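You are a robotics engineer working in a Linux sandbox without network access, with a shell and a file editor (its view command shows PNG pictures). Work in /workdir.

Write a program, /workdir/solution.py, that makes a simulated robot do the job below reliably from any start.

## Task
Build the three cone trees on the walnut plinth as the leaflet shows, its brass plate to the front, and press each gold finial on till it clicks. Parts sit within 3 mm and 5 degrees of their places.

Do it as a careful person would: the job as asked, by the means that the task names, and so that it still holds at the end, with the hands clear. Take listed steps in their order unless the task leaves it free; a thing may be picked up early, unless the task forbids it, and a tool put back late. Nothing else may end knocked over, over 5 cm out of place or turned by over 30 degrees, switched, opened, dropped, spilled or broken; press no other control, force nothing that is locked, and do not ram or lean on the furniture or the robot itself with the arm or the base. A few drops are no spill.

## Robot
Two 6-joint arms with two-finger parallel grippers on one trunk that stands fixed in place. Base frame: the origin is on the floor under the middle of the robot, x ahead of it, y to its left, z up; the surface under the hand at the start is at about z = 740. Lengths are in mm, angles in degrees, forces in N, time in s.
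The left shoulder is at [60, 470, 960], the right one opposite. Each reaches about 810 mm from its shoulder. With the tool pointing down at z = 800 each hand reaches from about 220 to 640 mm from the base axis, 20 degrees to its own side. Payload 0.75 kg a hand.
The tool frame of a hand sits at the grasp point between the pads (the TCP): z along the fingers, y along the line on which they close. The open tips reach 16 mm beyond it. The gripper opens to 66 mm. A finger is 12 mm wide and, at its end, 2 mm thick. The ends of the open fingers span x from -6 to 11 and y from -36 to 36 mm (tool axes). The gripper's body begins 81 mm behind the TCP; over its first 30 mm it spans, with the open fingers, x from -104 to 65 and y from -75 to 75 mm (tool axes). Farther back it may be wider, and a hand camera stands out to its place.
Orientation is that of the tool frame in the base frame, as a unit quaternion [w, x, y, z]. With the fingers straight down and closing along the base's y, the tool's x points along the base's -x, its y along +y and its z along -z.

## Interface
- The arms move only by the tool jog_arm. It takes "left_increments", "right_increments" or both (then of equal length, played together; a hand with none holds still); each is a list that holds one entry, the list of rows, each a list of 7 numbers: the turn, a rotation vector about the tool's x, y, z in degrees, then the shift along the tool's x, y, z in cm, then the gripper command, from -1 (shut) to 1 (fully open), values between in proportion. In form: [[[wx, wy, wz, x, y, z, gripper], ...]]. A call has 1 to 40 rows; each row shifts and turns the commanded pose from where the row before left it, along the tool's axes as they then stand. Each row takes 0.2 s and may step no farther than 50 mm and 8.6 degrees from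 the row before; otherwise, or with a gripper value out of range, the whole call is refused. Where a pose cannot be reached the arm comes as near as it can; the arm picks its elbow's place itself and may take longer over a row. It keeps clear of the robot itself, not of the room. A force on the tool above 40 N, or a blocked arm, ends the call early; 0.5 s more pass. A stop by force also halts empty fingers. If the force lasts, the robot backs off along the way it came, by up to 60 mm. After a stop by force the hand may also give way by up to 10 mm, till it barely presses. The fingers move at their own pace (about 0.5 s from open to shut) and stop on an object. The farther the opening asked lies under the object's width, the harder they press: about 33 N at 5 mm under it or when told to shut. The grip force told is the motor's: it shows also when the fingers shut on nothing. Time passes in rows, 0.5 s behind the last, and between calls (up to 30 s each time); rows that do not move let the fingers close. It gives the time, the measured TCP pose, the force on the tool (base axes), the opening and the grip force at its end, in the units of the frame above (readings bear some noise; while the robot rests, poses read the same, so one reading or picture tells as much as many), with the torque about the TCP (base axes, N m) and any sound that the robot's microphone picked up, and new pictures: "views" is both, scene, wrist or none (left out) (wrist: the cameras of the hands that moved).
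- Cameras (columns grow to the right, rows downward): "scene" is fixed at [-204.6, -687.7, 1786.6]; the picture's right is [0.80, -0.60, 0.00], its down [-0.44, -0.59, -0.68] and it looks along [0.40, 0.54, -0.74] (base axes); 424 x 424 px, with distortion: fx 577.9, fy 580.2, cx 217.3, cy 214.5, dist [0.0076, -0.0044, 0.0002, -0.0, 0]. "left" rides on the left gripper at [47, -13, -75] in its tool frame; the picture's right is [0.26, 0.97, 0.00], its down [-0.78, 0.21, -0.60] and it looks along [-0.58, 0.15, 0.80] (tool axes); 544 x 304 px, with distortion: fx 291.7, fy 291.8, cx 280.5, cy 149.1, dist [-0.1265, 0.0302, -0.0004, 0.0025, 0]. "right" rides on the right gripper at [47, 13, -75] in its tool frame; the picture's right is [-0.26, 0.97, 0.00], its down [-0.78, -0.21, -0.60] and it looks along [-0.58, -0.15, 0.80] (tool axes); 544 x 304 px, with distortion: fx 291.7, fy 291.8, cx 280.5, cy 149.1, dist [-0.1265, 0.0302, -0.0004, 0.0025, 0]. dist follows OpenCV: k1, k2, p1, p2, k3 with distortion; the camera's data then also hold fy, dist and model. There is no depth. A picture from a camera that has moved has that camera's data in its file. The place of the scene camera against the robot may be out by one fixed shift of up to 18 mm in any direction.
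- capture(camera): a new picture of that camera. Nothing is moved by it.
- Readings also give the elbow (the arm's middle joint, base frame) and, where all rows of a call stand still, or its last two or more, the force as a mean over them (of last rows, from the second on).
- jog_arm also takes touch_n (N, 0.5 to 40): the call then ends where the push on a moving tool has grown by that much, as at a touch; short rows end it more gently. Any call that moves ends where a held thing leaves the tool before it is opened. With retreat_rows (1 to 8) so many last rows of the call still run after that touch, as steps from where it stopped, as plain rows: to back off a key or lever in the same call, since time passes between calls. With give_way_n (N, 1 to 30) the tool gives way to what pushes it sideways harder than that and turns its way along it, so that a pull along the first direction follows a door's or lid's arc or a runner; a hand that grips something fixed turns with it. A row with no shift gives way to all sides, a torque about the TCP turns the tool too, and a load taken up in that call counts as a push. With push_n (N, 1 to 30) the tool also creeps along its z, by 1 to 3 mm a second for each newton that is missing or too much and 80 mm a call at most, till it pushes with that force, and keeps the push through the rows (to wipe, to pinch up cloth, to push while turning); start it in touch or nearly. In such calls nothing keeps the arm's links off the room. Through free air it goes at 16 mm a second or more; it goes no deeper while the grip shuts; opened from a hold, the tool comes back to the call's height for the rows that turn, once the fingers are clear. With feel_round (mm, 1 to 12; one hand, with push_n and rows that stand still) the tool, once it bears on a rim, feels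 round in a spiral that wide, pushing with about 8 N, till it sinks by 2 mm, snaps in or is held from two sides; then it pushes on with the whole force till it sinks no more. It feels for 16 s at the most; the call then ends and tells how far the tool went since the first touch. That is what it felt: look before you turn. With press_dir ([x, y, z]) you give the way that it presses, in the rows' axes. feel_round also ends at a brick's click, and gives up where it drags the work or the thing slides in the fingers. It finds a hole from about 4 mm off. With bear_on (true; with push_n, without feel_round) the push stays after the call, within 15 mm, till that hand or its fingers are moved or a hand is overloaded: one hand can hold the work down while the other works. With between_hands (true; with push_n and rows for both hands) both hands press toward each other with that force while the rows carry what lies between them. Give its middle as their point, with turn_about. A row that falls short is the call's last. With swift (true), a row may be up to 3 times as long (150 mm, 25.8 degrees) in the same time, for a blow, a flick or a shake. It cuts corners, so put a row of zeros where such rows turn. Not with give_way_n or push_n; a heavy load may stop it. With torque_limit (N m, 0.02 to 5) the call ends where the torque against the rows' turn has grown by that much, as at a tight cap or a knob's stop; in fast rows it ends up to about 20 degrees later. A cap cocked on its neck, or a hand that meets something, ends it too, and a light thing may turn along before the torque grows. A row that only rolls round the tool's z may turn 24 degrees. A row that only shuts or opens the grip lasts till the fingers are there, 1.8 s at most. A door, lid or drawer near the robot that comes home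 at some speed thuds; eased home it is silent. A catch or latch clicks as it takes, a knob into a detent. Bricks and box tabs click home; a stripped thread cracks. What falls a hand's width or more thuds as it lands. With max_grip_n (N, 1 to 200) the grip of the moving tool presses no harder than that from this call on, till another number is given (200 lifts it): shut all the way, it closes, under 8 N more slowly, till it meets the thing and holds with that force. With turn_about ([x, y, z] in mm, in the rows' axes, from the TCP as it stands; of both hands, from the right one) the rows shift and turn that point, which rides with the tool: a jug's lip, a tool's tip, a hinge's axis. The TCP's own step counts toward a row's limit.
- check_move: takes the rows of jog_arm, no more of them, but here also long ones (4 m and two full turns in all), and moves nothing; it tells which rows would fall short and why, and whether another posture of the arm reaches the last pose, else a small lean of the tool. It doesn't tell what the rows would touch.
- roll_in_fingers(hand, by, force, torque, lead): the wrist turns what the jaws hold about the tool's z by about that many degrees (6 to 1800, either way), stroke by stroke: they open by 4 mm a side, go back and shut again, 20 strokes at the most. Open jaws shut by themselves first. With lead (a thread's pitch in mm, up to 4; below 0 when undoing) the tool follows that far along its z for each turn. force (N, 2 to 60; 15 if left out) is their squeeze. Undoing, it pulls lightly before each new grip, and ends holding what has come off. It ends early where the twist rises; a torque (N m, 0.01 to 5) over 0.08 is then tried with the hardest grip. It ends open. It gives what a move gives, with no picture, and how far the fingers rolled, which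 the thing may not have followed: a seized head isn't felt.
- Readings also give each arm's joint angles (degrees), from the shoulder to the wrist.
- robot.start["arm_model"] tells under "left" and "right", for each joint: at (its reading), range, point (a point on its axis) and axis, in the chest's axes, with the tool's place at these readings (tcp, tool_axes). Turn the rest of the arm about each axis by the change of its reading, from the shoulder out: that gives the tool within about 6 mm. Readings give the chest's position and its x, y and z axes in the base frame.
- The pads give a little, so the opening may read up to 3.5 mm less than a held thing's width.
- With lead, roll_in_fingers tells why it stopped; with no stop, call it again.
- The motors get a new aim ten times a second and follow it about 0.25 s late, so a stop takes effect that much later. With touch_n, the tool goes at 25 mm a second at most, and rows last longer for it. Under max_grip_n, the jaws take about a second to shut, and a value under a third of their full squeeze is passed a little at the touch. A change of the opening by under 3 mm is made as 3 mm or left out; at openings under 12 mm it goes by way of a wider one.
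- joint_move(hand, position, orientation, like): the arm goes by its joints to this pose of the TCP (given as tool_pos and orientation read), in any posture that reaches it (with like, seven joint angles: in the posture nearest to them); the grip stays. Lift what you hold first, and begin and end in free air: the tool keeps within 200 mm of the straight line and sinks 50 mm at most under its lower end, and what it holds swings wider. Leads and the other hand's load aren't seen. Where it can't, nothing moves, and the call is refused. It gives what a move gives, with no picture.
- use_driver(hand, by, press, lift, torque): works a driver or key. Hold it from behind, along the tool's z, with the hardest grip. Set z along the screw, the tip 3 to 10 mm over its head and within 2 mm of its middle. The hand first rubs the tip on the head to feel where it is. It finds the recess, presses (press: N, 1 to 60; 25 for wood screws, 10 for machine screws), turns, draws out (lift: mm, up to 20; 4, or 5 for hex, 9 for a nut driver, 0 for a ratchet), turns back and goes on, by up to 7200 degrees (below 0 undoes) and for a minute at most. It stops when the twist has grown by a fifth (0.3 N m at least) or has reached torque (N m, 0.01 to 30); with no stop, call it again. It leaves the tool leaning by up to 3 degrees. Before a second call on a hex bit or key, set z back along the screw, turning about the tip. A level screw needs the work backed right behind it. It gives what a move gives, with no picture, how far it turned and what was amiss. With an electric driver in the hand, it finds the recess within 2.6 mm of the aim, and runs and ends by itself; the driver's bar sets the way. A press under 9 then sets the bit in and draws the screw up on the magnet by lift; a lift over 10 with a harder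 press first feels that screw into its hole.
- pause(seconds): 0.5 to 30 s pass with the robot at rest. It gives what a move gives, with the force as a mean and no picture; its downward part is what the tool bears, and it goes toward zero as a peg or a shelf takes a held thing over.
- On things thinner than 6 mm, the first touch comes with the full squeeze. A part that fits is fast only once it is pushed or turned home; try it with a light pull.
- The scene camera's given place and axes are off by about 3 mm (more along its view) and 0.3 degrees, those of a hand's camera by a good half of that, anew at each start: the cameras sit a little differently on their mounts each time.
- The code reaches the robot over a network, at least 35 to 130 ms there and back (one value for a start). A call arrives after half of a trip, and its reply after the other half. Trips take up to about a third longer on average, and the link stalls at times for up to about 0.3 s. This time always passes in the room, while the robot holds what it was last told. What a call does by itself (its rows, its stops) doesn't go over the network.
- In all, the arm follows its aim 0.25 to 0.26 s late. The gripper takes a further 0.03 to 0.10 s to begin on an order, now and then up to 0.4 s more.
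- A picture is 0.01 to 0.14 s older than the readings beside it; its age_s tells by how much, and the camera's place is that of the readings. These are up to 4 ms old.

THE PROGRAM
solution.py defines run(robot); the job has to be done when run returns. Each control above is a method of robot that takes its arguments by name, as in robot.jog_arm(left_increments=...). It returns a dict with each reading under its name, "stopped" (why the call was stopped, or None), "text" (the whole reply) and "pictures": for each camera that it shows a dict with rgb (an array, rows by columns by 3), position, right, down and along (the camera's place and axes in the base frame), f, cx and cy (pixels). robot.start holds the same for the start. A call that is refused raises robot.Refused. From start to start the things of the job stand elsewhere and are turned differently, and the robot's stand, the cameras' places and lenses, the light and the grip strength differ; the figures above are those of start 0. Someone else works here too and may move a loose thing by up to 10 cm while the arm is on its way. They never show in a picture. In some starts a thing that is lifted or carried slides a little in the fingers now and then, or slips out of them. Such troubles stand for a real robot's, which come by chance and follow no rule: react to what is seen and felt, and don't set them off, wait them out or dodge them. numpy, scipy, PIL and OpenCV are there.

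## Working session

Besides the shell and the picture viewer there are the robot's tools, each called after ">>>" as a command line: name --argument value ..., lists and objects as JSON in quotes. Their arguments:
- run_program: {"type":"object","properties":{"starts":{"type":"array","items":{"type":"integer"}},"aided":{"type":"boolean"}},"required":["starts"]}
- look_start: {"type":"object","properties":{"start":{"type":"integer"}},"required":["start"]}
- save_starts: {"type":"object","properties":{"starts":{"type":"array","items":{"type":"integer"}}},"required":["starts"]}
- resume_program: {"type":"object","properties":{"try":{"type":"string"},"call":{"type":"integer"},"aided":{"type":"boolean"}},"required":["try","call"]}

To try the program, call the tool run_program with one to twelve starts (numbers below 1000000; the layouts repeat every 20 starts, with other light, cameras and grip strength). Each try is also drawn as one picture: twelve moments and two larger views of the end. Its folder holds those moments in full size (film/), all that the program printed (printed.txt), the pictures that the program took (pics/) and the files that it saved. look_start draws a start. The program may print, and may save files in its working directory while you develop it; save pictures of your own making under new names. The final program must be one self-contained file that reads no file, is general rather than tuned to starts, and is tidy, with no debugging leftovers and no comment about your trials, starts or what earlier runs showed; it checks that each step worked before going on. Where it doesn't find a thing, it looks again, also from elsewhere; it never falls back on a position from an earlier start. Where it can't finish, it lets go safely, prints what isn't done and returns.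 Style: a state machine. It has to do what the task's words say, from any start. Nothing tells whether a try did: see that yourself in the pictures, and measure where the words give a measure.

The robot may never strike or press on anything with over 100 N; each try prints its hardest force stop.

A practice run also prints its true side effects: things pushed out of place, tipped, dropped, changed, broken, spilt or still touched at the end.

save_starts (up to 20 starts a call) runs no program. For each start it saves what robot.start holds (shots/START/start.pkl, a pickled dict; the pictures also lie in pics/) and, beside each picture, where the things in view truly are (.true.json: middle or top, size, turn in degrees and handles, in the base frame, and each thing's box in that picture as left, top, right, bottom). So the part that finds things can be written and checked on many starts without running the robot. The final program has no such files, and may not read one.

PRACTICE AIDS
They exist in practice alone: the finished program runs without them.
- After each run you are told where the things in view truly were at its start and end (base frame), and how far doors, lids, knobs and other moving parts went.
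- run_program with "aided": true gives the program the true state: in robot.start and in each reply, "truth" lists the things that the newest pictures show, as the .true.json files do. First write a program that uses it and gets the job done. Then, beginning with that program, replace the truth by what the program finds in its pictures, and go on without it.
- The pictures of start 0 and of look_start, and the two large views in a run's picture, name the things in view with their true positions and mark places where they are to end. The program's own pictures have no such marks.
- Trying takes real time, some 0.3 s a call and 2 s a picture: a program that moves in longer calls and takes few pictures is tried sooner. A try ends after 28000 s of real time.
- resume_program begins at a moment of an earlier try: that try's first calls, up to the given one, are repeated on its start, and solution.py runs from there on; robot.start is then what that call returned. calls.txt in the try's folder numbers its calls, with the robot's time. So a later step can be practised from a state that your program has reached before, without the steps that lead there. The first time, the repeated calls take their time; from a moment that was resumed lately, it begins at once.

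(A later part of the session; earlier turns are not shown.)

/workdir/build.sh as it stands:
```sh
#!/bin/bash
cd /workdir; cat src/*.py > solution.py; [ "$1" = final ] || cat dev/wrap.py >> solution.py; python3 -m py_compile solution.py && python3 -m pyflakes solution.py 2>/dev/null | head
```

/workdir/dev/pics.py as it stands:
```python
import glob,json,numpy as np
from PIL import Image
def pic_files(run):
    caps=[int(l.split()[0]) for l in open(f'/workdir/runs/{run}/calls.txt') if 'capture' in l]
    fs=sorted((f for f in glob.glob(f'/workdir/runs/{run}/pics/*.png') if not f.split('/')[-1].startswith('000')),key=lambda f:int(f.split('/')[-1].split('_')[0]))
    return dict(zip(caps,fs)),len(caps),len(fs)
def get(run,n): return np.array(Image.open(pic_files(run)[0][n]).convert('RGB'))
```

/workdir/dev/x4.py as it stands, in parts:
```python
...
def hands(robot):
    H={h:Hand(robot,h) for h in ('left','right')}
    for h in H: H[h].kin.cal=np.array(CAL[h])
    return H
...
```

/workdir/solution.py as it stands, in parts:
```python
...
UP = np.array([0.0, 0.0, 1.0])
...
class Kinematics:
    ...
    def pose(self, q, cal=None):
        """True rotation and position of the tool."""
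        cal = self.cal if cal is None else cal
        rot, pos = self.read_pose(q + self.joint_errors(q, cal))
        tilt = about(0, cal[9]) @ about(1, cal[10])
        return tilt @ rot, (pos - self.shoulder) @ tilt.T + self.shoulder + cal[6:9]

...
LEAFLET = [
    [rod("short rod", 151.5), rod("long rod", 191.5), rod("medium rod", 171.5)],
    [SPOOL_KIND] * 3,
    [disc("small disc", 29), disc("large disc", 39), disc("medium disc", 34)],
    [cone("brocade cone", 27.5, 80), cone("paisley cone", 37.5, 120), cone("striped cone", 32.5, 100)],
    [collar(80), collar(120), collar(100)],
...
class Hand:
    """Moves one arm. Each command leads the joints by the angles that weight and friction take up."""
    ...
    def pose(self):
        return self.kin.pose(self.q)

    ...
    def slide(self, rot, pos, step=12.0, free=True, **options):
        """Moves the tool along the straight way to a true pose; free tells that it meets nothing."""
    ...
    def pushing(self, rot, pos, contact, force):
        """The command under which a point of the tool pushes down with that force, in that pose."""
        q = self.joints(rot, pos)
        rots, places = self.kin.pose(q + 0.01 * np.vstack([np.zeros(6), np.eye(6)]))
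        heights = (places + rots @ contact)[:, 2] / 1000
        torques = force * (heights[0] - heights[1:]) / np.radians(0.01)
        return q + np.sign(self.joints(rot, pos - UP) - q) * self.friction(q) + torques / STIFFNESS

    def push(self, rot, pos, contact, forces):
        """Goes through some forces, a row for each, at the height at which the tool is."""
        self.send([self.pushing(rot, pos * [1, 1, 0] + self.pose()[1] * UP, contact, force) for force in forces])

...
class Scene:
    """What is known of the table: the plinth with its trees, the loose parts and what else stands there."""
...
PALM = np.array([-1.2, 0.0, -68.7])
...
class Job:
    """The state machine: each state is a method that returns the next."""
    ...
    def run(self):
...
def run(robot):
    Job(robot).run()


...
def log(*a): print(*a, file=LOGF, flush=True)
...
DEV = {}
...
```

```bash
cd /workdir; for a in "023_start44 1121" "024_start48 996"; do set -- $a; n=$(grep -n "!! $2" runs/$1/log.txt | head -1 | cut -d: -f1); sed -n "$((n-10)),$((n+4))p" runs/$1/log.txt | cut -c1-200; done; cat > dev/expS.py <<'E'
def show(robot, cam='scene'):
    r = robot.capture(camera=cam)
    T = sorted((t for t in r['truth'] if abs(t['centre'][1] - Y) < 45 or t['tilt'] > 10), key=lambda t: t['centre'][2])
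    log('   T', ' '.join('%s(%.0f,%.0f,%.0f t%d y%.0f)' % (t['name'].split()[-1][:3], *t['centre'], t['tilt'], t['yaw']) for t in T))
def real_run(robot):
    global Y
    job = Job(robot); hand = job.hands[1]
    rot, pos = hand.pose(); Y = (pos + rot @ PALM)[1]
    hand.lead = hand.pushing(rot, pos, PALM, 2) - hand.q
    show(robot)
    for off in [(0, 0)] * 3 + [(3, 0)] * 2 + [(-3, 0)] * 2 + [(0, 4)] * 2 + [(0, 8)] * 2 + [(-6, 8)] * 2 + [(6, 8)] * 2:
        log('OFF', off)
        try: hand.push(rot, pos + rot[:, :2] @ off, PALM, 8 * np.array([0.35, 0.7, 1, 1, 1, 1, 0.4, 0]))
        except Trouble as t: print(t); show(robot); break
        if hand.heard: print(hand.heard)
        show(robot)
E
./build.sh; cat dev/expS.py >> solution.py
```

```text
      push 12.0 z 919.2 [-1.1 -0.3 -0.4] [-0.7 -4.1 20.2] 18.2
      push 13.5 z 918.8 [-1.5 -0.9 -0.4] [-3.2 -6.7 21.9] 18.2
      push 15.0 z 918.1 [-1.4 -1.3 -0.7] [ -4.3 -10.4  22.8] 18.2
      push 16.5 z 917.9 [-1.4 -1.4 -0.2] [-3.3 -6.6 24.7] 18.2
      push 18.0 z 917.6 [-1.4 -1.4 -0.2] [-5.5 -8.2 27.2] 18.2
      push 19.5 z 917.5 [-1.8 -1.6 -0.1] [ -8.8 -19.2  26.6] 18.2
      push 21.0 z 917.3 [-1.7 -1.5 -0.3] [-10.7 -21.3  27. ] 18.2
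      push 22.5 z 917.0 [-1.4 -1.  -0.3] [-3.6 -6.2 31.7] 18.2
      push 24.0 z 916.2 [-1.5 -0.5 -0.7] [-12.1 -22.   30. ] 18.5
      push 25.5 z 915.3 [-0.7 -0.7 -0.9] [-2.5 -4.  33.9] 18.5
      !! 1121 stopped in row 1 (right hand): the force on the tool passed its limit at 200 N (the readings are from after the stop); the commanded pose is now the measured one ['heard: thud, thud']
   TROUBLE 1121 the right arm stopped early: stopped in row 1 (right hand): the force on the tool passed its limit at 200 N (the readings are from after the stop); the commanded pose is now the measur
[1121 t1624 c95] recover
[1135 t1638 c95] leave
   TROUBLE 1135 a move was refused: row 9 steps farther than a row can; nothing moved
   book 1 finial True
[984 t1296 c54] choose
   == right press finial [353.7 -14.4 935. ] tilt 1 -> 1 None lean 11 q [57.6 32.9 62.3  0.2 73.4 -1.4]
[984 t1296 c54] sight
      go right 2 [63.9 40.6 45.4  0.2 86.  -6.8] miss [ 0.7  0.4 -3.8]
      go right 2 [ 55.7  31.2  56.5   2.   79.5 -10.5] miss [ 0.6 -1.7  0.9]
   fit measured d [-0.1 -0.3 -0.6] foot [353.1 -14.2 934.4] tilt 1.1 sup 0.63 T[354.0, 94.0, 928.0] 0
[988 t1301 c54] press
      go right 1 [57.6 33.8 52.9  0.1 82.3 -1.4] miss [ 0.6  0.1 -0.4]
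      push 1.5 z 975.0 [-0.2 -0.1 -1.3] [ 0.6 -0.7  3.6] 13.0
      !! 996 None ['heard: thud']
      push 3.0 z 968.5 [-2.8 -1.3 -6.4] [-4.2 -6.4  0. ] 12.5
      !! 997 None ['heard: thud']
      push 4.5 z 960.9 [-1.6 -1.  -7.6] [0.6 1.4 3.3] 12.5
   fit measured d [-3.2  5.3  1.4] foot [349.9  -8.8 935.7] tilt 1.3 sup 0.18 T[354.0, 94.0, 928.0] 0
```

>>> resume_program --try "040_start214" --call 757 --aided true

```text
start 214: the program ran to its end; ended at 1062 s after 31 calls; force stops 0; side effects: tr bead0 is still touched; picture: runs/042_start214/film.png
truly, at the start (base frame, mm): medium rod middle [490.0, -80.0, 832.0], turned -90.0 degrees; wooden spool middle [230.0, 90.0, 763.0], turned -90.0 degrees; medium disc middle [240.0, 235.0, 756.0], turned -90.0 degrees; striped tree cone middle [355.0, -265.0, 796.0], turned -90.0 degrees; daisy collar middle [499.0, 374.0, 756.0], turned 83.0 degrees; long rod middle [490.0, 60.0, 842.0], turned -90.0 degrees; wooden spool middle [440.0, -43.0, 763.0], turned 93.0 degrees; large disc middle [521.0, 257.0, 756.0], turned -129.0 degrees; paisley tree cone middle [463.0, -256.0, 806.0], turned 1.0 degrees; daisy collar middle [362.0, 423.0, 756.0], turned 155.0 degrees; short rod middle [490.0, -10.0, 822.0], turned -90.0 degrees; wooden spool middle [260.0, 161.0, 763.0], turned -28.0 degrees; small disc middle [359.0, 219.0, 756.0], turned 95.0 degrees; brocade tree cone middle [240.0, -265.0, 786.0], turned 50.0 degrees; daisy collar middle [267.0, 401.0, 756.0], turned 120.0 degrees; gold finial middle [445.0, -380.0, 761.0], turned -90.0 degrees
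truly, at the end (base frame, mm): wooden spool middle [355.0, -12.0, 791.0], turned 166.0 degrees; striped tree cone middle [355.0, 92.0, 861.0], turned -144.0 degrees; daisy collar middle [353.0, -15.0, 883.0], turned 39.0 degrees; wooden spool middle [355.0, -116.0, 791.0], turned -27.0 degrees; large disc middle [354.0, -13.0, 818.0], turned 167.0 degrees; paisley tree cone middle [353.0, -15.0, 871.0], turned 13.0 degrees; daisy collar middle [355.0, 92.0, 863.0], turned 20.0 degrees; short rod middle [355.0, -116.0, 828.0], turned -79.0 degrees; wooden spool middle [356.0, 94.0, 791.0], turned -80.0 degrees; small disc middle [356.0, -117.0, 818.0], turned 35.0 degrees; brocade tree cone middle [356.0, -116.0, 851.0], turned 4.0 degrees; daisy collar middle [356.0, -116.0, 843.0], turned -24.0 degrees; gold finial middle [353.0, -18.0, 947.0], turned -67.0 degrees; gold finial middle [355.0, -380.0, 761.0], turned -90.0 degrees; gold finial middle [265.0, -380.0, 761.0], turned -90.0 degrees; walnut plinth middle [355.0, -11.0, 760.0], turned -90.0 degrees
heard: snap
built None calls 31 cpu 1 MB 101
```

```bash
cd /workdir; cut -c1-260 runs/042_start214/log.txt
```

```text
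   T spo(355,-10,791 t0 y168) dis(356,-11,818 t0 y165) rod(356,-11,848 t1 y-101) con(356,-11,871 t0 y7) col(356,-11,883 t0 y33) fin(358,-11,949 t1 y-95)
OFF (0, 0)
      push 8.0 z 950.8 [-1.6  0.7 -0.1] [-7.  -9.5  0.3] 65.7
   T spo(355,-11,791 t0 y168) dis(356,-11,818 t0 y165) rod(356,-11,848 t1 y-101) con(357,-11,871 t0 y7) col(357,-11,883 t0 y34) fin(357,-10,949 t1 y-95)
OFF (0, 0)
      push 8.0 z 950.6 [-0.9  0.3 -0.3] [-5.  -7.6  4.2] 65.7
   T spo(356,-10,791 t1 y168) dis(357,-10,818 t2 y165) rod(358,-10,848 t2 y-100) con(359,-10,871 t2 y7) col(359,-10,883 t2 y33) fin(362,-8,948 t2 y-90)
OFF (0, 0)
      push 8.0 z 950.6 [-1.8  1.4 -0.3] [-5.8 -9.1  2.3] 65.7
   T spo(356,-10,791 t1 y168) dis(357,-10,818 t2 y165) rod(358,-9,848 t2 y-99) con(358,-9,871 t2 y6) col(358,-9,883 t2 y33) fin(361,-7,948 t2 y-85)
OFF (3, 0)
      !! 8 None ['heard: snap']
      push 8.0 z 949.7 [-2.3  1.4 -1. ] [ -7.3 -12.2  -0.3] 65.7
   T spo(356,-11,791 t0 y168) dis(357,-11,818 t0 y165) rod(357,-11,848 t1 y-77) con(358,-11,871 t0 y5) col(358,-11,883 t0 y32) fin(360,-11,948 t2 y-63)
OFF (3, 0)
      push 8.0 z 949.2 [-1.4  1.1 -1.5] [2.  2.4 7.2] 65.7
   T spo(356,-11,791 t0 y168) dis(357,-11,818 t0 y165) rod(358,-11,847 t2 y-76) con(359,-11,871 t0 y6) col(359,-11,883 t0 y32) fin(361,-11,947 t2 y-62)
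OFF (-3, 0)
      push 8.0 z 949.5 [-1.8  0.8 -1.6] [-3.7 -4.4  2. ] 65.7
   T spo(356,-11,791 t1 y168) dis(357,-10,818 t1 y164) rod(357,-9,848 t2 y-78) con(358,-9,871 t1 y6) col(358,-8,883 t1 y32) fin(360,-6,947 t2 y-63)
OFF (-3, 0)
      push 8.0 z 949.4 [-0.3  0.4 -1.7] [-0.7 -1.1  3.8] 65.7
   T spo(356,-10,791 t1 y167) dis(357,-10,818 t1 y164) rod(358,-9,848 t2 y-79) con(359,-8,871 t1 y6) col(359,-8,883 t1 y33) fin(361,-6,947 t2 y-64)
OFF (0, 4)
      push 8.0 z 949.8 [-0.5  0.9 -1.1] [ -6.8 -10.3   1.9] 65.7
   T spo(356,-11,791 t0 y167) dis(356,-11,818 t2 y165) rod(357,-10,848 t2 y-76) con(357,-10,871 t2 y10) col(358,-10,883 t2 y35) fin(360,-9,947 t2 y-62)
OFF (0, 4)
      push 8.0 z 949.3 [-1.2  1.6 -1.6] [-1.  -1.4  6.8] 65.7
   T spo(356,-11,791 t0 y167) dis(357,-10,819 t2 y165) rod(358,-9,847 t2 y-76) con(358,-10,872 t3 y11) col(358,-10,883 t3 y39) fin(361,-7,947 t2 y-61)
OFF (0, 8)
      push 8.0 z 949.7 [-0.8  0.6 -1.3] [-4.6 -8.4  3.4] 65.7
   T spo(355,-11,791 t0 y168) dis(355,-11,818 t0 y168) rod(355,-11,848 t0 y-76) con(354,-11,871 t0 y15) col(354,-11,883 t0 y40) fin(355,-11,947 t0 y-62)
OFF (0, 8)
      push 8.0 z 949.7 [-0.9  0.5 -1.3] [-2.2 -3.4  3.5] 65.7
   T spo(355,-11,791 t0 y167) dis(355,-11,818 t0 y167) rod(355,-11,848 t0 y-76) con(353,-12,871 t0 y13) col(353,-12,883 t0 y39) fin(355,-11,947 t0 y-61)
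OFF (-6, 8)
      push 8.0 z 949.7 [-0.4  0.2 -1.7] [ -6.3 -10.2   1.6] 65.7
   T spo(354,-11,791 t1 y167) dis(354,-10,818 t1 y167) rod(353,-9,848 t2 y-76) con(353,-10,871 t1 y13) col(352,-9,883 t1 y39) fin(351,-8,947 t2 y-61)
OFF (-6, 8)
      push 8.0 z 949.7 [-0.9  0.6 -1.7] [-5.8 -8.7  1.7] 65.7
   T spo(354,-11,791 t1 y167) dis(354,-10,818 t1 y167) rod(353,-9,848 t2 y-77) con(352,-9,871 t1 y14) col(352,-9,883 t1 y40) fin(350,-7,947 t2 y-62)
OFF (6, 8)
      push 8.0 z 949.7 [-0.5  0.6 -0.8] [-6.9 -9.9  1.3] 65.7
   T spo(355,-12,791 t1 y166) dis(354,-13,818 t1 y167) rod(354,-14,848 t2 y-82) con(353,-15,871 t1 y13) col(353,-15,883 t1 y40) fin(353,-18,947 t2 y-67)
OFF (6, 8)
      push 8.0 z 949.4 [-0.5  0.5 -1.1] [-3.5 -6.5  6.2] 65.7
   T spo(355,-12,791 t0 y166) dis(354,-13,818 t1 y167) rod(354,-14,847 t2 y-82) con(353,-15,871 t1 y13) col(353,-15,883 t1 y39) fin(353,-18,947 t2 y-67)
```

```bash
cd /workdir
cat > dev/one.py <<'E'
import os
def one_tree(K):
    Scene.step = lambda s: len(s.trees[K])
    Scene.wanted = lambda s: {K: LEAFLET[len(s.trees[K])][K]} if len(s.trees[K]) < 6 else {}
class Done(BaseException): pass
def show(K):
    r = DEV['rec'].capture(camera='scene'); Y = DEV['job'].scene.holes[K]
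    T = sorted((t for t in r['truth'] if np.hypot(*(t['centre'] - Y)[:2]) < 40), key=lambda t: t['centre'][2])
    log('   T', ' '.join('%s(%.0f,%.0f,%.0f t%d y%.0f)' % (t['name'].split()[-1][:3], *t['centre'], t['tilt'], t['yaw']) for t in T))
E
cat > dev/expT.py <<'E'
def real_run(robot):
    seed = int(abs(robot.start['left_tool_pos'][0] * 10 + robot.start['right_tool_pos'][1] * 10)); K = seed % 3; rng = np.random.default_rng(seed)
    one_tree(K); log('TREE', K, os.getcwd())
    def bear(hand, rot, pos, contact):
        log('BEAR', rot[:, 1], pos + rot @ contact); hand.push(rot, pos, contact, [1, 2]); show(K)
        n = post = 0
        while post < 40:
            force = 17 if hand.clicked else 6 + n // 8
            off = rng.uniform(-1, 1, 2) * [2, 4]; log('PULSE', n, force, hand.clicked, off)
            try: hand.push(rot, pos + rot[:, :2] @ off, contact, force * np.array([0.35, 0.7, 1, 1, 1, 1, 1, 0.4, 0.1]))
            except Trouble as t:
                print(n, force, hand.clicked, str(t)[40:130], hand.heard); show(K)
                if 'thud' in hand.heard or 'at 4' not in str(t): raise Done
                hand.slide(rot, pos + 3 * UP); hand.push(rot, pos, contact, [1, 2])
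            if hand.heard: print(n, force, hand.heard)
            n += 1; post += hand.clicked; show(K)
            if (hand.pose()[1] - pos)[2] < -14: print('slid off', n); break
        raise Done
    Hand.bear_down = bear
    try: Job(robot).run()
    except Done: pass
E
./build.sh; cat dev/one.py dev/expT.py >> solution.py
```

```text
(no output)
```

>>> run_program --starts '[100,101,102,103,104,105,106,107,108,109,208,214]' --aided true

```text
start 100: the program ran to its end; ended at 413 s after 308 calls; force stops 1, the hardest at 127 N; side effects: tr bead1 is still touched; picture: runs/043_start100/film.png
truly, at the start (base frame, mm): medium rod middle [490.0, -80.0, 832.0], turned -90.0 degrees; medium disc middle [240.0, 235.0, 756.0], turned -90.0 degrees; striped tree cone middle [347.0, -242.0, 796.0], turned -167.0 degrees; daisy collar middle [484.0, 386.0, 756.0], turned -136.0 degrees; long rod middle [490.0, 60.0, 842.0], turned -90.0 degrees; wooden spool middle [538.0, 3.0, 763.0], turned 129.0 degrees; large disc middle [481.0, 213.0, 756.0], turned -5.0 degrees; paisley tree cone middle [474.0, -256.0, 806.0], turned -156.0 degrees; daisy collar middle [271.0, 354.0, 756.0], turned -15.0 degrees; short rod middle [490.0, -10.0, 822.0], turned -90.0 degrees; wooden spool middle [246.0, -101.0, 763.0], turned 162.0 degrees; small disc middle [392.0, 371.0, 756.0], turned 144.0 degrees; brocade tree cone middle [240.0, -265.0, 786.0], turned 50.0 degrees; daisy collar middle [288.0, 438.0, 756.0], turned -47.0 degrees; gold finial middle [436.0, -368.0, 757.0], turned 123.0 degrees; gold finial middle [355.0, -380.0, 761.0], turned -90.0 degrees
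truly, at the end (base frame, mm): medium rod middle [490.0, -80.0, 832.0], turned -90.0 degrees; wooden spool middle [259.0, 13.0, 763.0], turned -101.0 degrees; medium disc middle [240.0, 235.0, 756.0], turned -90.0 degrees; striped tree cone middle [347.0, -242.0, 796.0], turned -167.0 degrees; daisy collar middle [347.0, -100.0, 843.0], turned 143.0 degrees; long rod middle [490.0, 60.0, 842.0], turned -90.0 degrees; wooden spool middle [538.0, 3.0, 763.0], turned 129.0 degrees; large disc middle [481.0, 213.0, 756.0], turned -5.0 degrees; paisley tree cone middle [474.0, -256.0, 806.0], turned -156.0 degrees; daisy collar middle [271.0, 354.0, 756.0], turned -15.0 degrees; short rod middle [347.0, -101.0, 828.0], turned -81.0 degrees; wooden spool middle [347.0, -104.0, 791.0], turned -124.0 degrees; small disc middle [347.0, -102.0, 818.0], turned -5.0 degrees; brocade tree cone middle [347.0, -100.0, 851.0], turned 92.0 degrees; daisy collar middle [288.0, 438.0, 756.0], turned -47.0 degrees; gold finial middle [436.0, -368.0, 757.0], turned 123.0 degrees
0 6 True row 5 (right hand): the force on the tool passed its limit at 127 N (the readings are from heard: snap
built [5, 0, 0] calls 308 cpu 23 MB 308

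start 101: the program ran to its end; ended at 498 s after 385 calls; force stops 1, the hardest at 40 N; side effects: tr bead2 is still touched; picture: runs/043_start101/film.png
truly, at the start (base frame, mm): medium rod middle [540.0, -180.0, 832.0], turned -90.0 degrees; wooden spool middle [300.0, 63.0, 763.0], turned 36.0 degrees; medium disc middle [290.0, 135.0, 756.0], turned -90.0 degrees; striped tree cone middle [396.0, -339.0, 796.0], turned 51.0 degrees; daisy collar middle [522.0, 321.0, 756.0], turned -114.0 degrees; long rod middle [540.0, -40.0, 842.0], turned -90.0 degrees; wooden spool middle [497.0, -162.0, 763.0], turned 142.0 degrees; large disc middle [547.0, 199.0, 756.0], turned 17.0 degrees; paisley tree cone middle [525.0, -365.0, 806.0], turned -20.0 degrees; daisy collar middle [351.0, 335.0, 756.0], turned 63.0 degrees; short rod middle [540.0, -110.0, 822.0], turned -90.0 degrees; small disc middle [410.0, 175.0, 756.0], turned 44.0 degrees; brocade tree cone middle [290.0, -365.0, 786.0], turned 50.0 degrees; daisy collar middle [540.0, 107.0, 756.0], turned -8.0 degrees; gold finial middle [483.0, -479.0, 757.0], turned 51.0 degrees; gold finial middle [406.0, -464.0, 757.0], turned -63.0 degrees
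truly, at the end (base frame, mm): medium rod middle [402.0, -6.0, 837.0], turned -13.0 degrees; wooden spool middle [403.0, -6.0, 791.0], turned 33.0 degrees; medium disc middle [402.0, -6.0, 818.0], turned -106.0 degrees; striped tree cone middle [401.0, -5.0, 861.0], turned 114.0 degrees; daisy collar middle [522.0, 321.0, 756.0], turned -114.0 degrees; long rod middle [540.0, -40.0, 842.0], turned -90.0 degrees; wooden spool middle [497.0, -162.0, 763.0], turned 142.0 degrees; large disc middle [547.0, 199.0, 756.0], turned 17.0 degrees; paisley tree cone middle [525.0, -365.0, 806.0], turned -20.0 degrees; daisy collar middle [351.0, 335.0, 756.0], turned 63.0 degrees; short rod middle [540.0, -110.0, 822.0], turned -90.0 degrees; wooden spool middle [314.0, -187.0, 763.0], turned 26.0 degrees; brocade tree cone middle [290.0, -365.0, 786.0], turned 50.0 degrees; daisy collar middle [401.0, -5.0, 863.0], turned -31.0 degrees; gold finial middle [483.0, -479.0, 757.0], turned 51.0 degrees; gold finial middle [406.0, -464.0, 757.0], turned -63.0 degrees
1 6 False row 5 (right hand): the force on the tool passed its limit at 40 N (the readings are from  
2 6 heard: snap
built [0, 0, 5] calls 385 cpu 23 MB 249

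start 102: the program ran to its end; ended at 511 s after 383 calls; force stops 0; side effects: tr bead1 is still touched; picture: runs/043_start102/film.png
truly, at the start (base frame, mm): medium rod middle [540.0, -130.0, 832.0], turned -90.0 degrees; wooden spool middle [295.0, 52.0, 763.0], turned 178.0 degrees; medium disc middle [290.0, 185.0, 756.0], turned -90.0 degrees; striped tree cone middle [405.0, -315.0, 796.0], turned -90.0 degrees; daisy collar middle [511.0, 363.0, 756.0], turned -4.0 degrees; long rod middle [540.0, 10.0, 842.0], turned -90.0 degrees; large disc middle [538.0, 167.0, 756.0], turned -123.0 degrees; paisley tree cone middle [525.0, -315.0, 806.0], turned -20.0 degrees; daisy collar middle [417.0, 343.0, 756.0], turned 151.0 degrees; wooden spool middle [312.0, -35.0, 763.0], turned 20.0 degrees; small disc middle [571.0, 276.0, 756.0], turned -112.0 degrees; brocade tree cone middle [290.0, -315.0, 786.0], turned 50.0 degrees; daisy collar middle [330.0, 322.0, 756.0], turned 78.0 degrees; gold finial middle [476.0, -415.0, 757.0], turned 108.0 degrees; gold finial middle [405.0, -430.0, 761.0], turned -90.0 degrees; gold finial middle [303.0, -428.0, 757.0], turned 11.0 degrees
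truly, at the end (base frame, mm): medium rod middle [540.0, -130.0, 832.0], turned -90.0 degrees; wooden spool middle [404.0, -166.0, 791.0], turned -180.0 degrees; medium disc middle [290.0, 185.0, 756.0], turned -90.0 degrees; striped tree cone middle [405.0, -315.0, 796.0], turned -90.0 degrees; daisy collar middle [402.0, -165.0, 843.0], turned -152.0 degrees; long rod middle [540.0, 10.0, 842.0], turned -90.0 degrees; wooden spool middle [302.0, -169.0, 763.0], turned -150.0 degrees; large disc middle [538.0, 167.0, 756.0], turned -123.0 degrees; paisley tree cone middle [525.0, -315.0, 806.0], turned -20.0 degrees; daisy collar middle [417.0, 343.0, 756.0], turned 151.0 degrees; short rod middle [403.0, -166.0, 827.0], turned 24.0 degrees; wooden spool middle [312.0, -35.0, 763.0], turned 20.0 degrees; small disc middle [404.0, -166.0, 818.0], turned 122.0 degrees; brocade tree cone middle [402.0, -165.0, 851.0], turned 15.0 degrees; daisy collar middle [330.0, 322.0, 756.0], turned 78.0 degrees; gold finial middle [476.0, -415.0, 757.0], turned 108.0 degrees
4 6 heard: snap
built [5, 0, 0] calls 383 cpu 24 MB 299

start 103: the program ran to its end; ended at 508 s after 379 calls; force stops 0; side effects: tr bead1 is still touched; picture: runs/043_start103/film.png
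truly, at the start (base frame, mm): medium rod middle [590.0, -80.0, 832.0], turned -90.0 degrees; wooden spool middle [598.0, 172.0, 763.0], turned 2.0 degrees; medium disc middle [340.0, 235.0, 756.0], turned -90.0 degrees; striped tree cone middle [455.0, -265.0, 796.0], turned -90.0 degrees; daisy collar middle [555.0, 360.0, 756.0], turned -90.0 degrees; long rod middle [590.0, 60.0, 842.0], turned -90.0 degrees; wooden spool middle [373.0, 168.0, 763.0], turned 89.0 degrees; large disc middle [606.0, 250.0, 756.0], turned 75.0 degrees; paisley tree cone middle [578.0, -285.0, 806.0], turned 120.0 degrees; daisy collar middle [466.0, 390.0, 756.0], turned -45.0 degrees; short rod middle [590.0, -10.0, 822.0], turned -90.0 degrees; wooden spool middle [504.0, 193.0, 763.0], turned 157.0 degrees; small disc middle [473.0, 267.0, 756.0], turned -73.0 degrees; brocade tree cone middle [364.0, -281.0, 786.0], turned -2.0 degrees; daisy collar middle [369.0, 333.0, 756.0], turned -2.0 degrees; gold finial middle [545.0, -380.0, 761.0], turned -90.0 degrees
truly, at the end (base frame, mm): wooden spool middle [453.0, 95.0, 791.0], turned -7.0 degrees; medium disc middle [452.0, 95.0, 818.0], turned -158.0 degrees; striped tree cone middle [450.0, 96.0, 861.0], turned 9.0 degrees; daisy collar middle [450.0, 96.0, 863.0], turned 163.0 degrees; long rod middle [590.0, 60.0, 842.0], turned -90.0 degrees; wooden spool middle [373.0, 168.0, 763.0], turned 89.0 degrees; large disc middle [606.0, 250.0, 756.0], turned 75.0 degrees; paisley tree cone middle [578.0, -285.0, 806.0], turned 120.0 degrees; daisy collar middle [466.0, 390.0, 756.0], turned -45.0 degrees; short rod middle [590.0, -10.0, 822.0], turned -90.0 degrees; small disc middle [473.0, 267.0, 756.0], turned -73.0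 degrees; brocade tree cone middle [364.0, -281.0, 786.0], turned -2.0 degrees; daisy collar middle [369.0, 333.0, 756.0], turned -2.0 degrees; gold finial middle [545.0, -380.0, 761.0], turned -90.0 degrees; gold finial middle [449.0, 98.0, 927.0], turned 116.0 degrees; gold finial middle [365.0, -380.0, 761.0], turned -90.0 degrees
1 6 heard: snap
built [0, 0, 5] calls 379 cpu 22 MB 279

start 104: the program ran to its end; ended at 530 s after 393 calls; force stops 0; side effects: tr bead0 is still touched; picture: runs/043_start104/film.png
truly, at the start (base frame, mm): medium rod middle [540.0, -30.0, 832.0], turned -90.0 degrees; wooden spool middle [298.0, 120.0, 763.0], turned -2.0 degrees; medium disc middle [290.0, 285.0, 756.0], turned -90.0 degrees; striped tree cone middle [405.0, -215.0, 796.0], turned -90.0 degrees; daisy collar middle [513.0, 451.0, 756.0], turned 31.0 degrees; long rod middle [540.0, 110.0, 842.0], turned -90.0 degrees; wooden spool middle [280.0, 70.0, 763.0], turned -90.0 degrees; large disc middle [567.0, 291.0, 756.0], turned 47.0 degrees; paisley tree cone middle [543.0, -242.0, 806.0], turned 84.0 degrees; daisy collar middle [422.0, 427.0, 756.0], turned 89.0 degrees; short rod middle [540.0, 40.0, 822.0], turned -90.0 degrees; wooden spool middle [301.0, -122.0, 763.0], turned -45.0 degrees; small disc middle [406.0, 326.0, 756.0], turned -5.0 degrees; brocade tree cone middle [290.0, -215.0, 786.0], turned 50.0 degrees; daisy collar middle [305.0, 410.0, 756.0], turned -90.0 degrees; gold finial middle [495.0, -330.0, 761.0], turned -90.0 degrees
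truly, at the end (base frame, mm): medium rod middle [540.0, -30.0, 832.0], turned -90.0 degrees; medium disc middle [290.0, 285.0, 756.0], turned -90.0 degrees; striped tree cone middle [405.0, -215.0, 796.0], turned -90.0 degrees; daisy collar middle [404.0, 44.0, 883.0], turned -32.0 degrees; wooden spool middle [280.0, 70.0, 763.0], turned -90.0 degrees; large disc middle [405.0, 41.0, 818.0], turned 61.0 degrees; paisley tree cone middle [404.0, 43.0, 871.0], turned 77.0 degrees; short rod middle [540.0, 40.0, 822.0], turned -90.0 degrees; wooden spool middle [301.0, -122.0, 763.0], turned -45.0 degrees; small disc middle [406.0, 326.0, 756.0], turned -5.0 degrees; brocade tree cone middle [290.0, -215.0, 786.0], turned 50.0 degrees; daisy collar middle [305.0, 410.0, 756.0], turned -90.0 degrees; gold finial middle [405.0, 46.0, 947.0], turned -89.0 degrees; gold finial middle [392.0, -332.0, 757.0], turned -27.0 degrees; gold finial middle [315.0, -330.0, 761.0], turned -90.0 degrees; walnut plinth middle [405.0, 40.0, 760.0], turned -90.0 degrees
0 6 heard: snap
built [0, 5, 0] calls 393 cpu 23 MB 283

start 105: the program ran to its end; ended at 787 s after 585 calls; force stops 0; side effects: tr bead0 is still touched; picture: runs/043_start105/film.png
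truly, at the start (base frame, mm): medium rod middle [490.0, -30.0, 832.0], turned -90.0 degrees; wooden spool middle [462.0, -107.0, 763.0], turned -128.0 degrees; medium disc middle [240.0, 285.0, 756.0], turned -90.0 degrees; striped tree cone middle [355.0, -215.0, 796.0], turned -90.0 degrees; daisy collar middle [523.0, 427.0, 756.0], turned -9.0 degrees; long rod middle [490.0, 110.0, 842.0], turned -90.0 degrees; wooden spool middle [468.0, 190.0, 763.0], turned -71.0 degrees; large disc middle [480.0, 309.0, 756.0], turned 28.0 degrees; paisley tree cone middle [485.0, -243.0, 806.0], turned -136.0 degrees; daisy collar middle [372.0, 473.0, 756.0], turned -124.0 degrees; short rod middle [490.0, 40.0, 822.0], turned -90.0 degrees; wooden spool middle [248.0, -41.0, 763.0], turned 17.0 degrees; small disc middle [371.0, 324.0, 756.0], turned -120.0 degrees; brocade tree cone middle [268.0, -223.0, 786.0], turned -124.0 degrees; daisy collar middle [265.0, 412.0, 756.0], turned -102.0 degrees; gold finial middle [337.0, -336.0, 757.0], turned 6.0 degrees
truly, at the end (base frame, mm): medium rod middle [490.0, -30.0, 832.0], turned -90.0 degrees; medium disc middle [240.0, 285.0, 756.0], turned -90.0 degrees; striped tree cone middle [355.0, -215.0, 796.0], turned -90.0 degrees; daisy collar middle [360.0, 40.0, 883.0], turned -100.0 degrees; wooden spool middle [468.0, 190.0, 763.0], turned -71.0 degrees; large disc middle [357.0, 40.0, 818.0], turned -60.0 degrees; paisley tree cone middle [360.0, 40.0, 871.0], turned -134.0 degrees; daisy collar middle [372.0, 473.0, 756.0], turned -124.0 degrees; short rod middle [490.0, 40.0, 822.0], turned -90.0 degrees; wooden spool middle [248.0, -41.0, 763.0], turned 17.0 degrees; small disc middle [371.0, 324.0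, 756.0], turned -120.0 degrees; brocade tree cone middle [268.0, -223.0, 786.0], turned -124.0 degrees; daisy collar middle [265.0, 412.0, 756.0], turned -102.0 degrees; gold finial middle [363.0, 41.0, 947.0], turned -96.0 degrees; gold finial middle [337.0, -337.0, 757.0], turned 6.0 degrees; gold finial middle [265.0, -330.0, 761.0], turned -90.0 degrees
trouble: the large disc is no longer where it was
73 15 heard: snap
built [0, 5, 0] calls 585 cpu 36 MB 316

start 106: the program ran to its end; ended at 471 s after 352 calls; force stops 1, the hardest at 151 N; side effects: none; picture: runs/043_start106/film.png
truly, at the start (base frame, mm): medium rod middle [540.0, -80.0, 832.0], turned -90.0 degrees; wooden spool middle [280.0, 90.0, 763.0], turned -90.0 degrees; medium disc middle [290.0, 235.0, 756.0], turned -90.0 degrees; striped tree cone middle [405.0, -265.0, 796.0], turned -90.0 degrees; daisy collar middle [473.0, 381.0, 756.0], turned 92.0 degrees; long rod middle [540.0, 60.0, 842.0], turned -90.0 degrees; wooden spool middle [523.0, -137.0, 763.0], turned -9.0 degrees; large disc middle [555.0, 226.0, 756.0], turned -167.0 degrees; paisley tree cone middle [525.0, -265.0, 806.0], turned -20.0 degrees; daisy collar middle [393.0, 419.0, 756.0], turned 45.0 degrees; short rod middle [540.0, -10.0, 822.0], turned -90.0 degrees; wooden spool middle [505.0, -56.0, 763.0], turned 89.0 degrees; small disc middle [443.0, 215.0, 756.0], turned -99.0 degrees; brocade tree cone middle [290.0, -265.0, 786.0], turned 50.0 degrees; daisy collar middle [305.0, 360.0, 756.0], turned -90.0 degrees; gold finial middle [495.0, -380.0, 761.0], turned -90.0 degrees
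truly, at the end (base frame, mm): medium rod middle [540.0, -80.0, 832.0], turned -90.0 degrees; medium disc middle [290.0, 235.0, 756.0], turned -90.0 degrees; striped tree cone middle [405.0, -265.0, 796.0], turned -90.0 degrees; daisy collar middle [408.0, -12.0, 883.0], turned -3.0 degrees; long rod middle [408.0, -11.0, 848.0], turned -70.0 degrees; wooden spool middle [523.0, -137.0, 763.0], turned -9.0 degrees; large disc middle [408.0, -11.0, 818.0], turned 154.0 degrees; paisley tree cone middle [408.0, -12.0, 871.0], turned -61.0 degrees; daisy collar middle [393.0, 419.0, 756.0], turned 45.0 degrees; short rod middle [540.0, -10.0, 822.0], turned -90.0 degrees; wooden spool middle [505.0, -56.0, 763.0], turned 89.0 degrees; small disc middle [443.0, 215.0, 756.0], turned -99.0 degrees; brocade tree cone middle [290.0, -265.0, 786.0], turned 50.0 degrees; daisy collar middle [305.0, 360.0, 756.0], turned -90.0 degrees; gold finial middle [508.0, -26.0, 756.0], turned 61.0 degrees; gold finial middle [397.0, -392.0, 757.0], turned 159.0 degrees
22 8 False row 5 (right hand): the force on the tool passed its limit at 151 N (the readings are from heard: thud
built [0, 5, 0] calls 352 cpu 23 MB 248

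start 107: the program ran to its end; ended at 520 s after 403 calls; force stops 0; side effects: tr bead0 is still touched; picture: runs/043_start107/film.png
truly, at the start (base frame, mm): medium rod middle [490.0, 20.0, 832.0], turned -90.0 degrees; wooden spool middle [557.0, 168.0, 760.0], turned -27.0 degrees; medium disc middle [270.0, 322.0, 756.0], turned 79.0 degrees; striped tree cone middle [355.0, -165.0, 796.0], turned -90.0 degrees; daisy collar middle [378.0, 545.0, 755.0], turned -165.0 degrees; long rod middle [490.0, 160.0, 842.0], turned -90.0 degrees; wooden spool middle [554.0, 96.0, 761.0], turned -54.0 degrees; large disc middle [502.0, 327.0, 756.0], turned -106.0 degrees; paisley tree cone middle [475.0, -165.0, 806.0], turned -20.0 degrees; daisy collar middle [494.0, 434.0, 756.0], turned 91.0 degrees; short rod middle [490.0, 90.0, 822.0], turned -90.0 degrees; wooden spool middle [437.0, 59.0, 763.0], turned 1.0 degrees; small disc middle [377.0, 365.0, 756.0], turned -161.0 degrees; brocade tree cone middle [265.0, -161.0, 786.0], turned 126.0 degrees; daisy collar middle [255.0, 460.0, 756.0], turned -90.0 degrees; gold finial middle [432.0, -293.0, 757.0], turned 51.0 degrees
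truly, at the end (base frame, mm): medium rod middle [490.0, 20.0, 832.0], turned -90.0 degrees; wooden spool middle [355.0, 89.0, 791.0], turned 38.0 degrees; medium disc middle [270.0, 322.0, 756.0], turned 79.0 degrees; striped tree cone middle [355.0, -165.0, 796.0], turned -90.0 degrees; daisy collar middle [378.0, 545.0, 755.0], turned -165.0 degrees; wooden spool middle [554.0, 96.0, 761.0], turned -54.0 degrees; large disc middle [354.0, 90.0, 818.0], turned -179.0 degrees; paisley tree cone middle [353.0, 91.0, 871.0], turned 34.0 degrees; daisy collar middle [353.0, 91.0, 883.0], turned 15.0 degrees; short rod middle [490.0, 90.0, 822.0], turned -90.0 degrees; wooden spool middle [437.0, 59.0, 763.0], turned 1.0 degrees; small disc middle [377.0, 365.0, 756.0], turned -161.0 degrees; brocade tree cone middle [265.0, -161.0, 786.0], turned 126.0 degrees; daisy collar middle [255.0, 460.0, 756.0], turned -90.0 degrees; gold finial middle [350.0, 91.0, 947.0], turned 149.0 degrees; gold finial middle [355.0, -280.0, 761.0], turned -90.0 degrees
0 6 heard: snap
built [0, 5, 0] calls 403 cpu 23 MB 292

start 108: the program ran to its end; ended at 576 s after 429 calls; force stops 0; side effects: tr bead0 is still touched; picture: runs/043_start108/film.png
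truly, at the start (base frame, mm): medium rod middle [490.0, -80.0, 832.0], turned -90.0 degrees; wooden spool middle [448.0, 13.0, 763.0], turned 95.0 degrees; medium disc middle [240.0, 235.0, 756.0], turned -90.0 degrees; striped tree cone middle [359.0, -245.0, 796.0], turned 129.0 degrees; daisy collar middle [459.0, 401.0, 756.0], turned -84.0 degrees; long rod middle [490.0, 60.0, 842.0], turned -90.0 degrees; wooden spool middle [508.0, -146.0, 763.0], turned 153.0 degrees; large disc middle [519.0, 250.0, 756.0], turned -40.0 degrees; paisley tree cone middle [475.0, -265.0, 806.0], turned -20.0 degrees; daisy collar middle [311.0, 324.0, 756.0], turned -155.0 degrees; short rod middle [490.0, -10.0, 822.0], turned -90.0 degrees; wooden spool middle [230.0, -50.0, 763.0], turned -90.0 degrees; small disc middle [356.0, 209.0, 756.0], turned -107.0 degrees; brocade tree cone middle [259.0, -252.0, 786.0], turned -175.0 degrees; daisy collar middle [359.0, 446.0, 755.0], turned -39.0 degrees; gold finial middle [445.0, -380.0, 761.0], turned -90.0 degrees
truly, at the end (base frame, mm): medium rod middle [490.0, -80.0, 832.0], turned -90.0 degrees; wooden spool middle [354.0, -115.0, 791.0], turned 40.0 degrees; medium disc middle [240.0, 235.0, 756.0], turned -90.0 degrees; striped tree cone middle [359.0, -245.0, 796.0], turned 129.0 degrees; daisy collar middle [353.0, -115.0, 843.0], turned -60.0 degrees; long rod middle [490.0, 60.0, 842.0], turned -90.0 degrees; wooden spool middle [508.0, -146.0, 763.0], turned 153.0 degrees; large disc middle [519.0, 250.0, 756.0], turned -40.0 degrees; paisley tree cone middle [475.0, -265.0, 806.0], turned -20.0 degrees; daisy collar middle [311.0, 324.0, 756.0], turned -155.0 degrees; short rod middle [353.0, -115.0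, 827.0], turned -155.0 degrees; wooden spool middle [230.0, -50.0, 763.0], turned -90.0 degrees; small disc middle [353.0, -115.0, 818.0], turned -42.0 degrees; brocade tree cone middle [353.0, -115.0, 851.0], turned 131.0 degrees; daisy collar middle [359.0, 446.0, 755.0], turned -39.0 degrees; gold finial middle [351.0, -115.0, 907.0], turned -105.0 degrees
20 8 heard: snap
built [5, 0, 0] calls 429 cpu 25 MB 291

start 109: the program ran to its end; ended at 546 s after 381 calls; force stops 0; side effects: tr bead0 is still touched; picture: runs/043_start109/film.png
truly, at the start (base frame, mm): medium rod middle [540.0, 20.0, 832.0], turned -90.0 degrees; wooden spool middle [317.0, 225.0, 763.0], turned 140.0 degrees; medium disc middle [290.0, 335.0, 756.0], turned -90.0 degrees; striped tree cone middle [385.0, -176.0, 796.0], turned -1.0 degrees; daisy collar middle [554.0, 523.0, 756.0], turned -172.0 degrees; long rod middle [540.0, 160.0, 842.0], turned -90.0 degrees; wooden spool middle [544.0, 247.0, 763.0], turned 28.0 degrees; large disc middle [512.0, 408.0, 756.0], turned 12.0 degrees; paisley tree cone middle [525.0, -165.0, 806.0], turned -20.0 degrees; daisy collar middle [374.0, 436.0, 756.0], turned -179.0 degrees; short rod middle [540.0, 90.0, 822.0], turned -90.0 degrees; wooden spool middle [301.0, -76.0, 763.0], turned 168.0 degrees; small disc middle [399.0, 349.0, 756.0], turned -157.0 degrees; brocade tree cone middle [290.0, -165.0, 786.0], turned 50.0 degrees; daisy collar middle [451.0, 527.0, 756.0], turned 172.0 degrees; gold finial middle [495.0, -280.0, 761.0], turned -90.0 degrees
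truly, at the end (base frame, mm): medium rod middle [540.0, 20.0, 832.0], turned -90.0 degrees; wooden spool middle [317.0, 225.0, 763.0], turned 140.0 degrees; medium disc middle [290.0, 335.0, 756.0], turned -90.0 degrees; striped tree cone middle [385.0, -176.0, 796.0], turned -1.0 degrees; daisy collar middle [402.0, 91.0, 883.0], turned 158.0 degrees; wooden spool middle [544.0, 247.0, 763.0], turned 28.0 degrees; large disc middle [404.0, 90.0, 818.0], turned 27.0 degrees; paisley tree cone middle [402.0, 91.0, 871.0], turned 102.0 degrees; daisy collar middle [374.0, 436.0, 756.0], turned -179.0 degrees; short rod middle [540.0, 90.0, 822.0], turned -90.0 degrees; wooden spool middle [404.0, 90.0, 791.0], turned -54.0 degrees; small disc middle [399.0, 349.0, 756.0], turned -157.0 degrees; brocade tree cone middle [290.0, -165.0, 786.0], turned 50.0 degrees; daisy collar middle [451.0, 527.0, 756.0], turned 172.0 degrees; gold finial middle [400.0, 91.0, 947.0], turned 31.0 degrees; gold finial middle [405.0, -280.0, 761.0], turned -90.0 degrees
0 6 heard: snap
built [0, 5, 0] calls 381 cpu 24 MB 272

start 208: the program ran to its end; ended at 621 s after 470 calls; force stops 0; side effects: tr collar0 is still touched; tr bead0 is still touched; picture: runs/043_start208/film.png
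truly, at the start (base frame, mm): medium rod middle [490.0, -80.0, 832.0], turned -90.0 degrees; wooden spool middle [448.0, 13.0, 763.0], turned 95.0 degrees; medium disc middle [240.0, 235.0, 756.0], turned -90.0 degrees; striped tree cone middle [359.0, -245.0, 796.0], turned 129.0 degrees; daisy collar middle [459.0, 401.0, 756.0], turned -84.0 degrees; long rod middle [490.0, 60.0, 842.0], turned -90.0 degrees; wooden spool middle [508.0, -146.0, 763.0], turned 153.0 degrees; large disc middle [519.0, 250.0, 756.0], turned -40.0 degrees; paisley tree cone middle [475.0, -265.0, 806.0], turned -20.0 degrees; daisy collar middle [311.0, 324.0, 756.0], turned -155.0 degrees; short rod middle [490.0, -10.0, 822.0], turned -90.0 degrees; wooden spool middle [230.0, -50.0, 763.0], turned -90.0 degrees; small disc middle [356.0, 209.0, 756.0], turned -107.0 degrees; brocade tree cone middle [259.0, -252.0, 786.0], turned -175.0 degrees; daisy collar middle [359.0, 446.0, 755.0], turned -39.0 degrees; gold finial middle [445.0, -380.0, 761.0], turned -90.0 degrees
truly, at the end (base frame, mm): medium rod middle [490.0, -80.0, 832.0], turned -90.0 degrees; wooden spool middle [448.0, 13.0, 763.0], turned 95.0 degrees; medium disc middle [240.0, 235.0, 756.0], turned -90.0 degrees; striped tree cone middle [359.0, -245.0, 796.0], turned 129.0 degrees; daisy collar middle [352.0, -14.0, 883.0], turned -111.0 degrees; long rod middle [353.0, -14.0, 847.0], turned -103.0 degrees; wooden spool middle [355.0, -12.0, 791.0], turned 53.0 degrees; large disc middle [354.0, -12.0, 818.0], turned -23.0 degrees; paisley tree cone middle [352.0, -14.0, 871.0], turned -33.0 degrees; daisy collar middle [311.0, 324.0, 756.0], turned -155.0 degrees; short rod middle [490.0, -10.0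, 822.0], turned -90.0 degrees; wooden spool middle [220.0, -137.0, 763.0], turned -89.0 degrees; small disc middle [356.0, 209.0, 756.0], turned -107.0 degrees; brocade tree cone middle [259.0, -252.0, 786.0], turned -175.0 degrees; daisy collar middle [359.0, 446.0, 755.0], turned -39.0 degrees; gold finial middle [351.0, -17.0, 947.0], turned -91.0 degrees
trouble: the spool is no longer where it was
0 6 heard: snap
built [0, 5, 0] calls 470 cpu 37 MB 311

start 214: the program ran to its end; ended at 626 s after 450 calls; force stops 0; side effects: tr bead0 is still touched; picture: runs/043_start214/film.png
truly, at the start (base frame, mm): medium rod middle [490.0, -80.0, 832.0], turned -90.0 degrees; wooden spool middle [230.0, 90.0, 763.0], turned -90.0 degrees; medium disc middle [240.0, 235.0, 756.0], turned -90.0 degrees; striped tree cone middle [355.0, -265.0, 796.0], turned -90.0 degrees; daisy collar middle [499.0, 374.0, 756.0], turned 83.0 degrees; long rod middle [490.0, 60.0, 842.0], turned -90.0 degrees; wooden spool middle [440.0, -43.0, 763.0], turned 93.0 degrees; large disc middle [521.0, 257.0, 756.0], turned -129.0 degrees; paisley tree cone middle [463.0, -256.0, 806.0], turned 1.0 degrees; daisy collar middle [362.0, 423.0, 756.0], turned 155.0 degrees; short rod middle [490.0, -10.0, 822.0], turned -90.0 degrees; wooden spool middle [260.0, 161.0, 763.0], turned -28.0 degrees; small disc middle [359.0, 219.0, 756.0], turned 95.0 degrees; brocade tree cone middle [240.0, -265.0, 786.0], turned 50.0 degrees; daisy collar middle [267.0, 401.0, 756.0], turned 120.0 degrees; gold finial middle [445.0, -380.0, 761.0], turned -90.0 degrees
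truly, at the end (base frame, mm): wooden spool middle [230.0, 90.0, 763.0], turned -90.0 degrees; medium disc middle [353.0, 96.0, 818.0], turned 22.0 degrees; striped tree cone middle [352.0, 97.0, 861.0], turned -149.0 degrees; daisy collar middle [352.0, 97.0, 863.0], turned 5.0 degrees; long rod middle [490.0, 59.0, 842.0], turned -90.0 degrees; wooden spool middle [440.0, -44.0, 763.0], turned 93.0 degrees; large disc middle [521.0, 256.0, 756.0], turned -129.0 degrees; paisley tree cone middle [462.0, -257.0, 806.0], turned 1.0 degrees; daisy collar middle [362.0, 423.0, 756.0], turned 155.0 degrees; wooden spool middle [354.0, 95.0, 791.0], turned -51.0 degrees; small disc middle [359.0, 219.0, 756.0], turned 95.0 degrees; brocade tree cone middle [239.0, -265.0, 786.0], turned 50.0 degrees; daisy collar middle [267.0, 401.0, 756.0], turned 120.0 degrees; gold finial middle [350.0, 96.0, 927.0], turned -118.0 degrees; gold finial middle [354.0, -380.0, 761.0], turned -90.0 degrees; gold finial middle [264.0, -380.0, 761.0], turned -90.0 degrees
39 10 heard: snap
built [0, 0, 5] calls 450 cpu 25 MB 290
```

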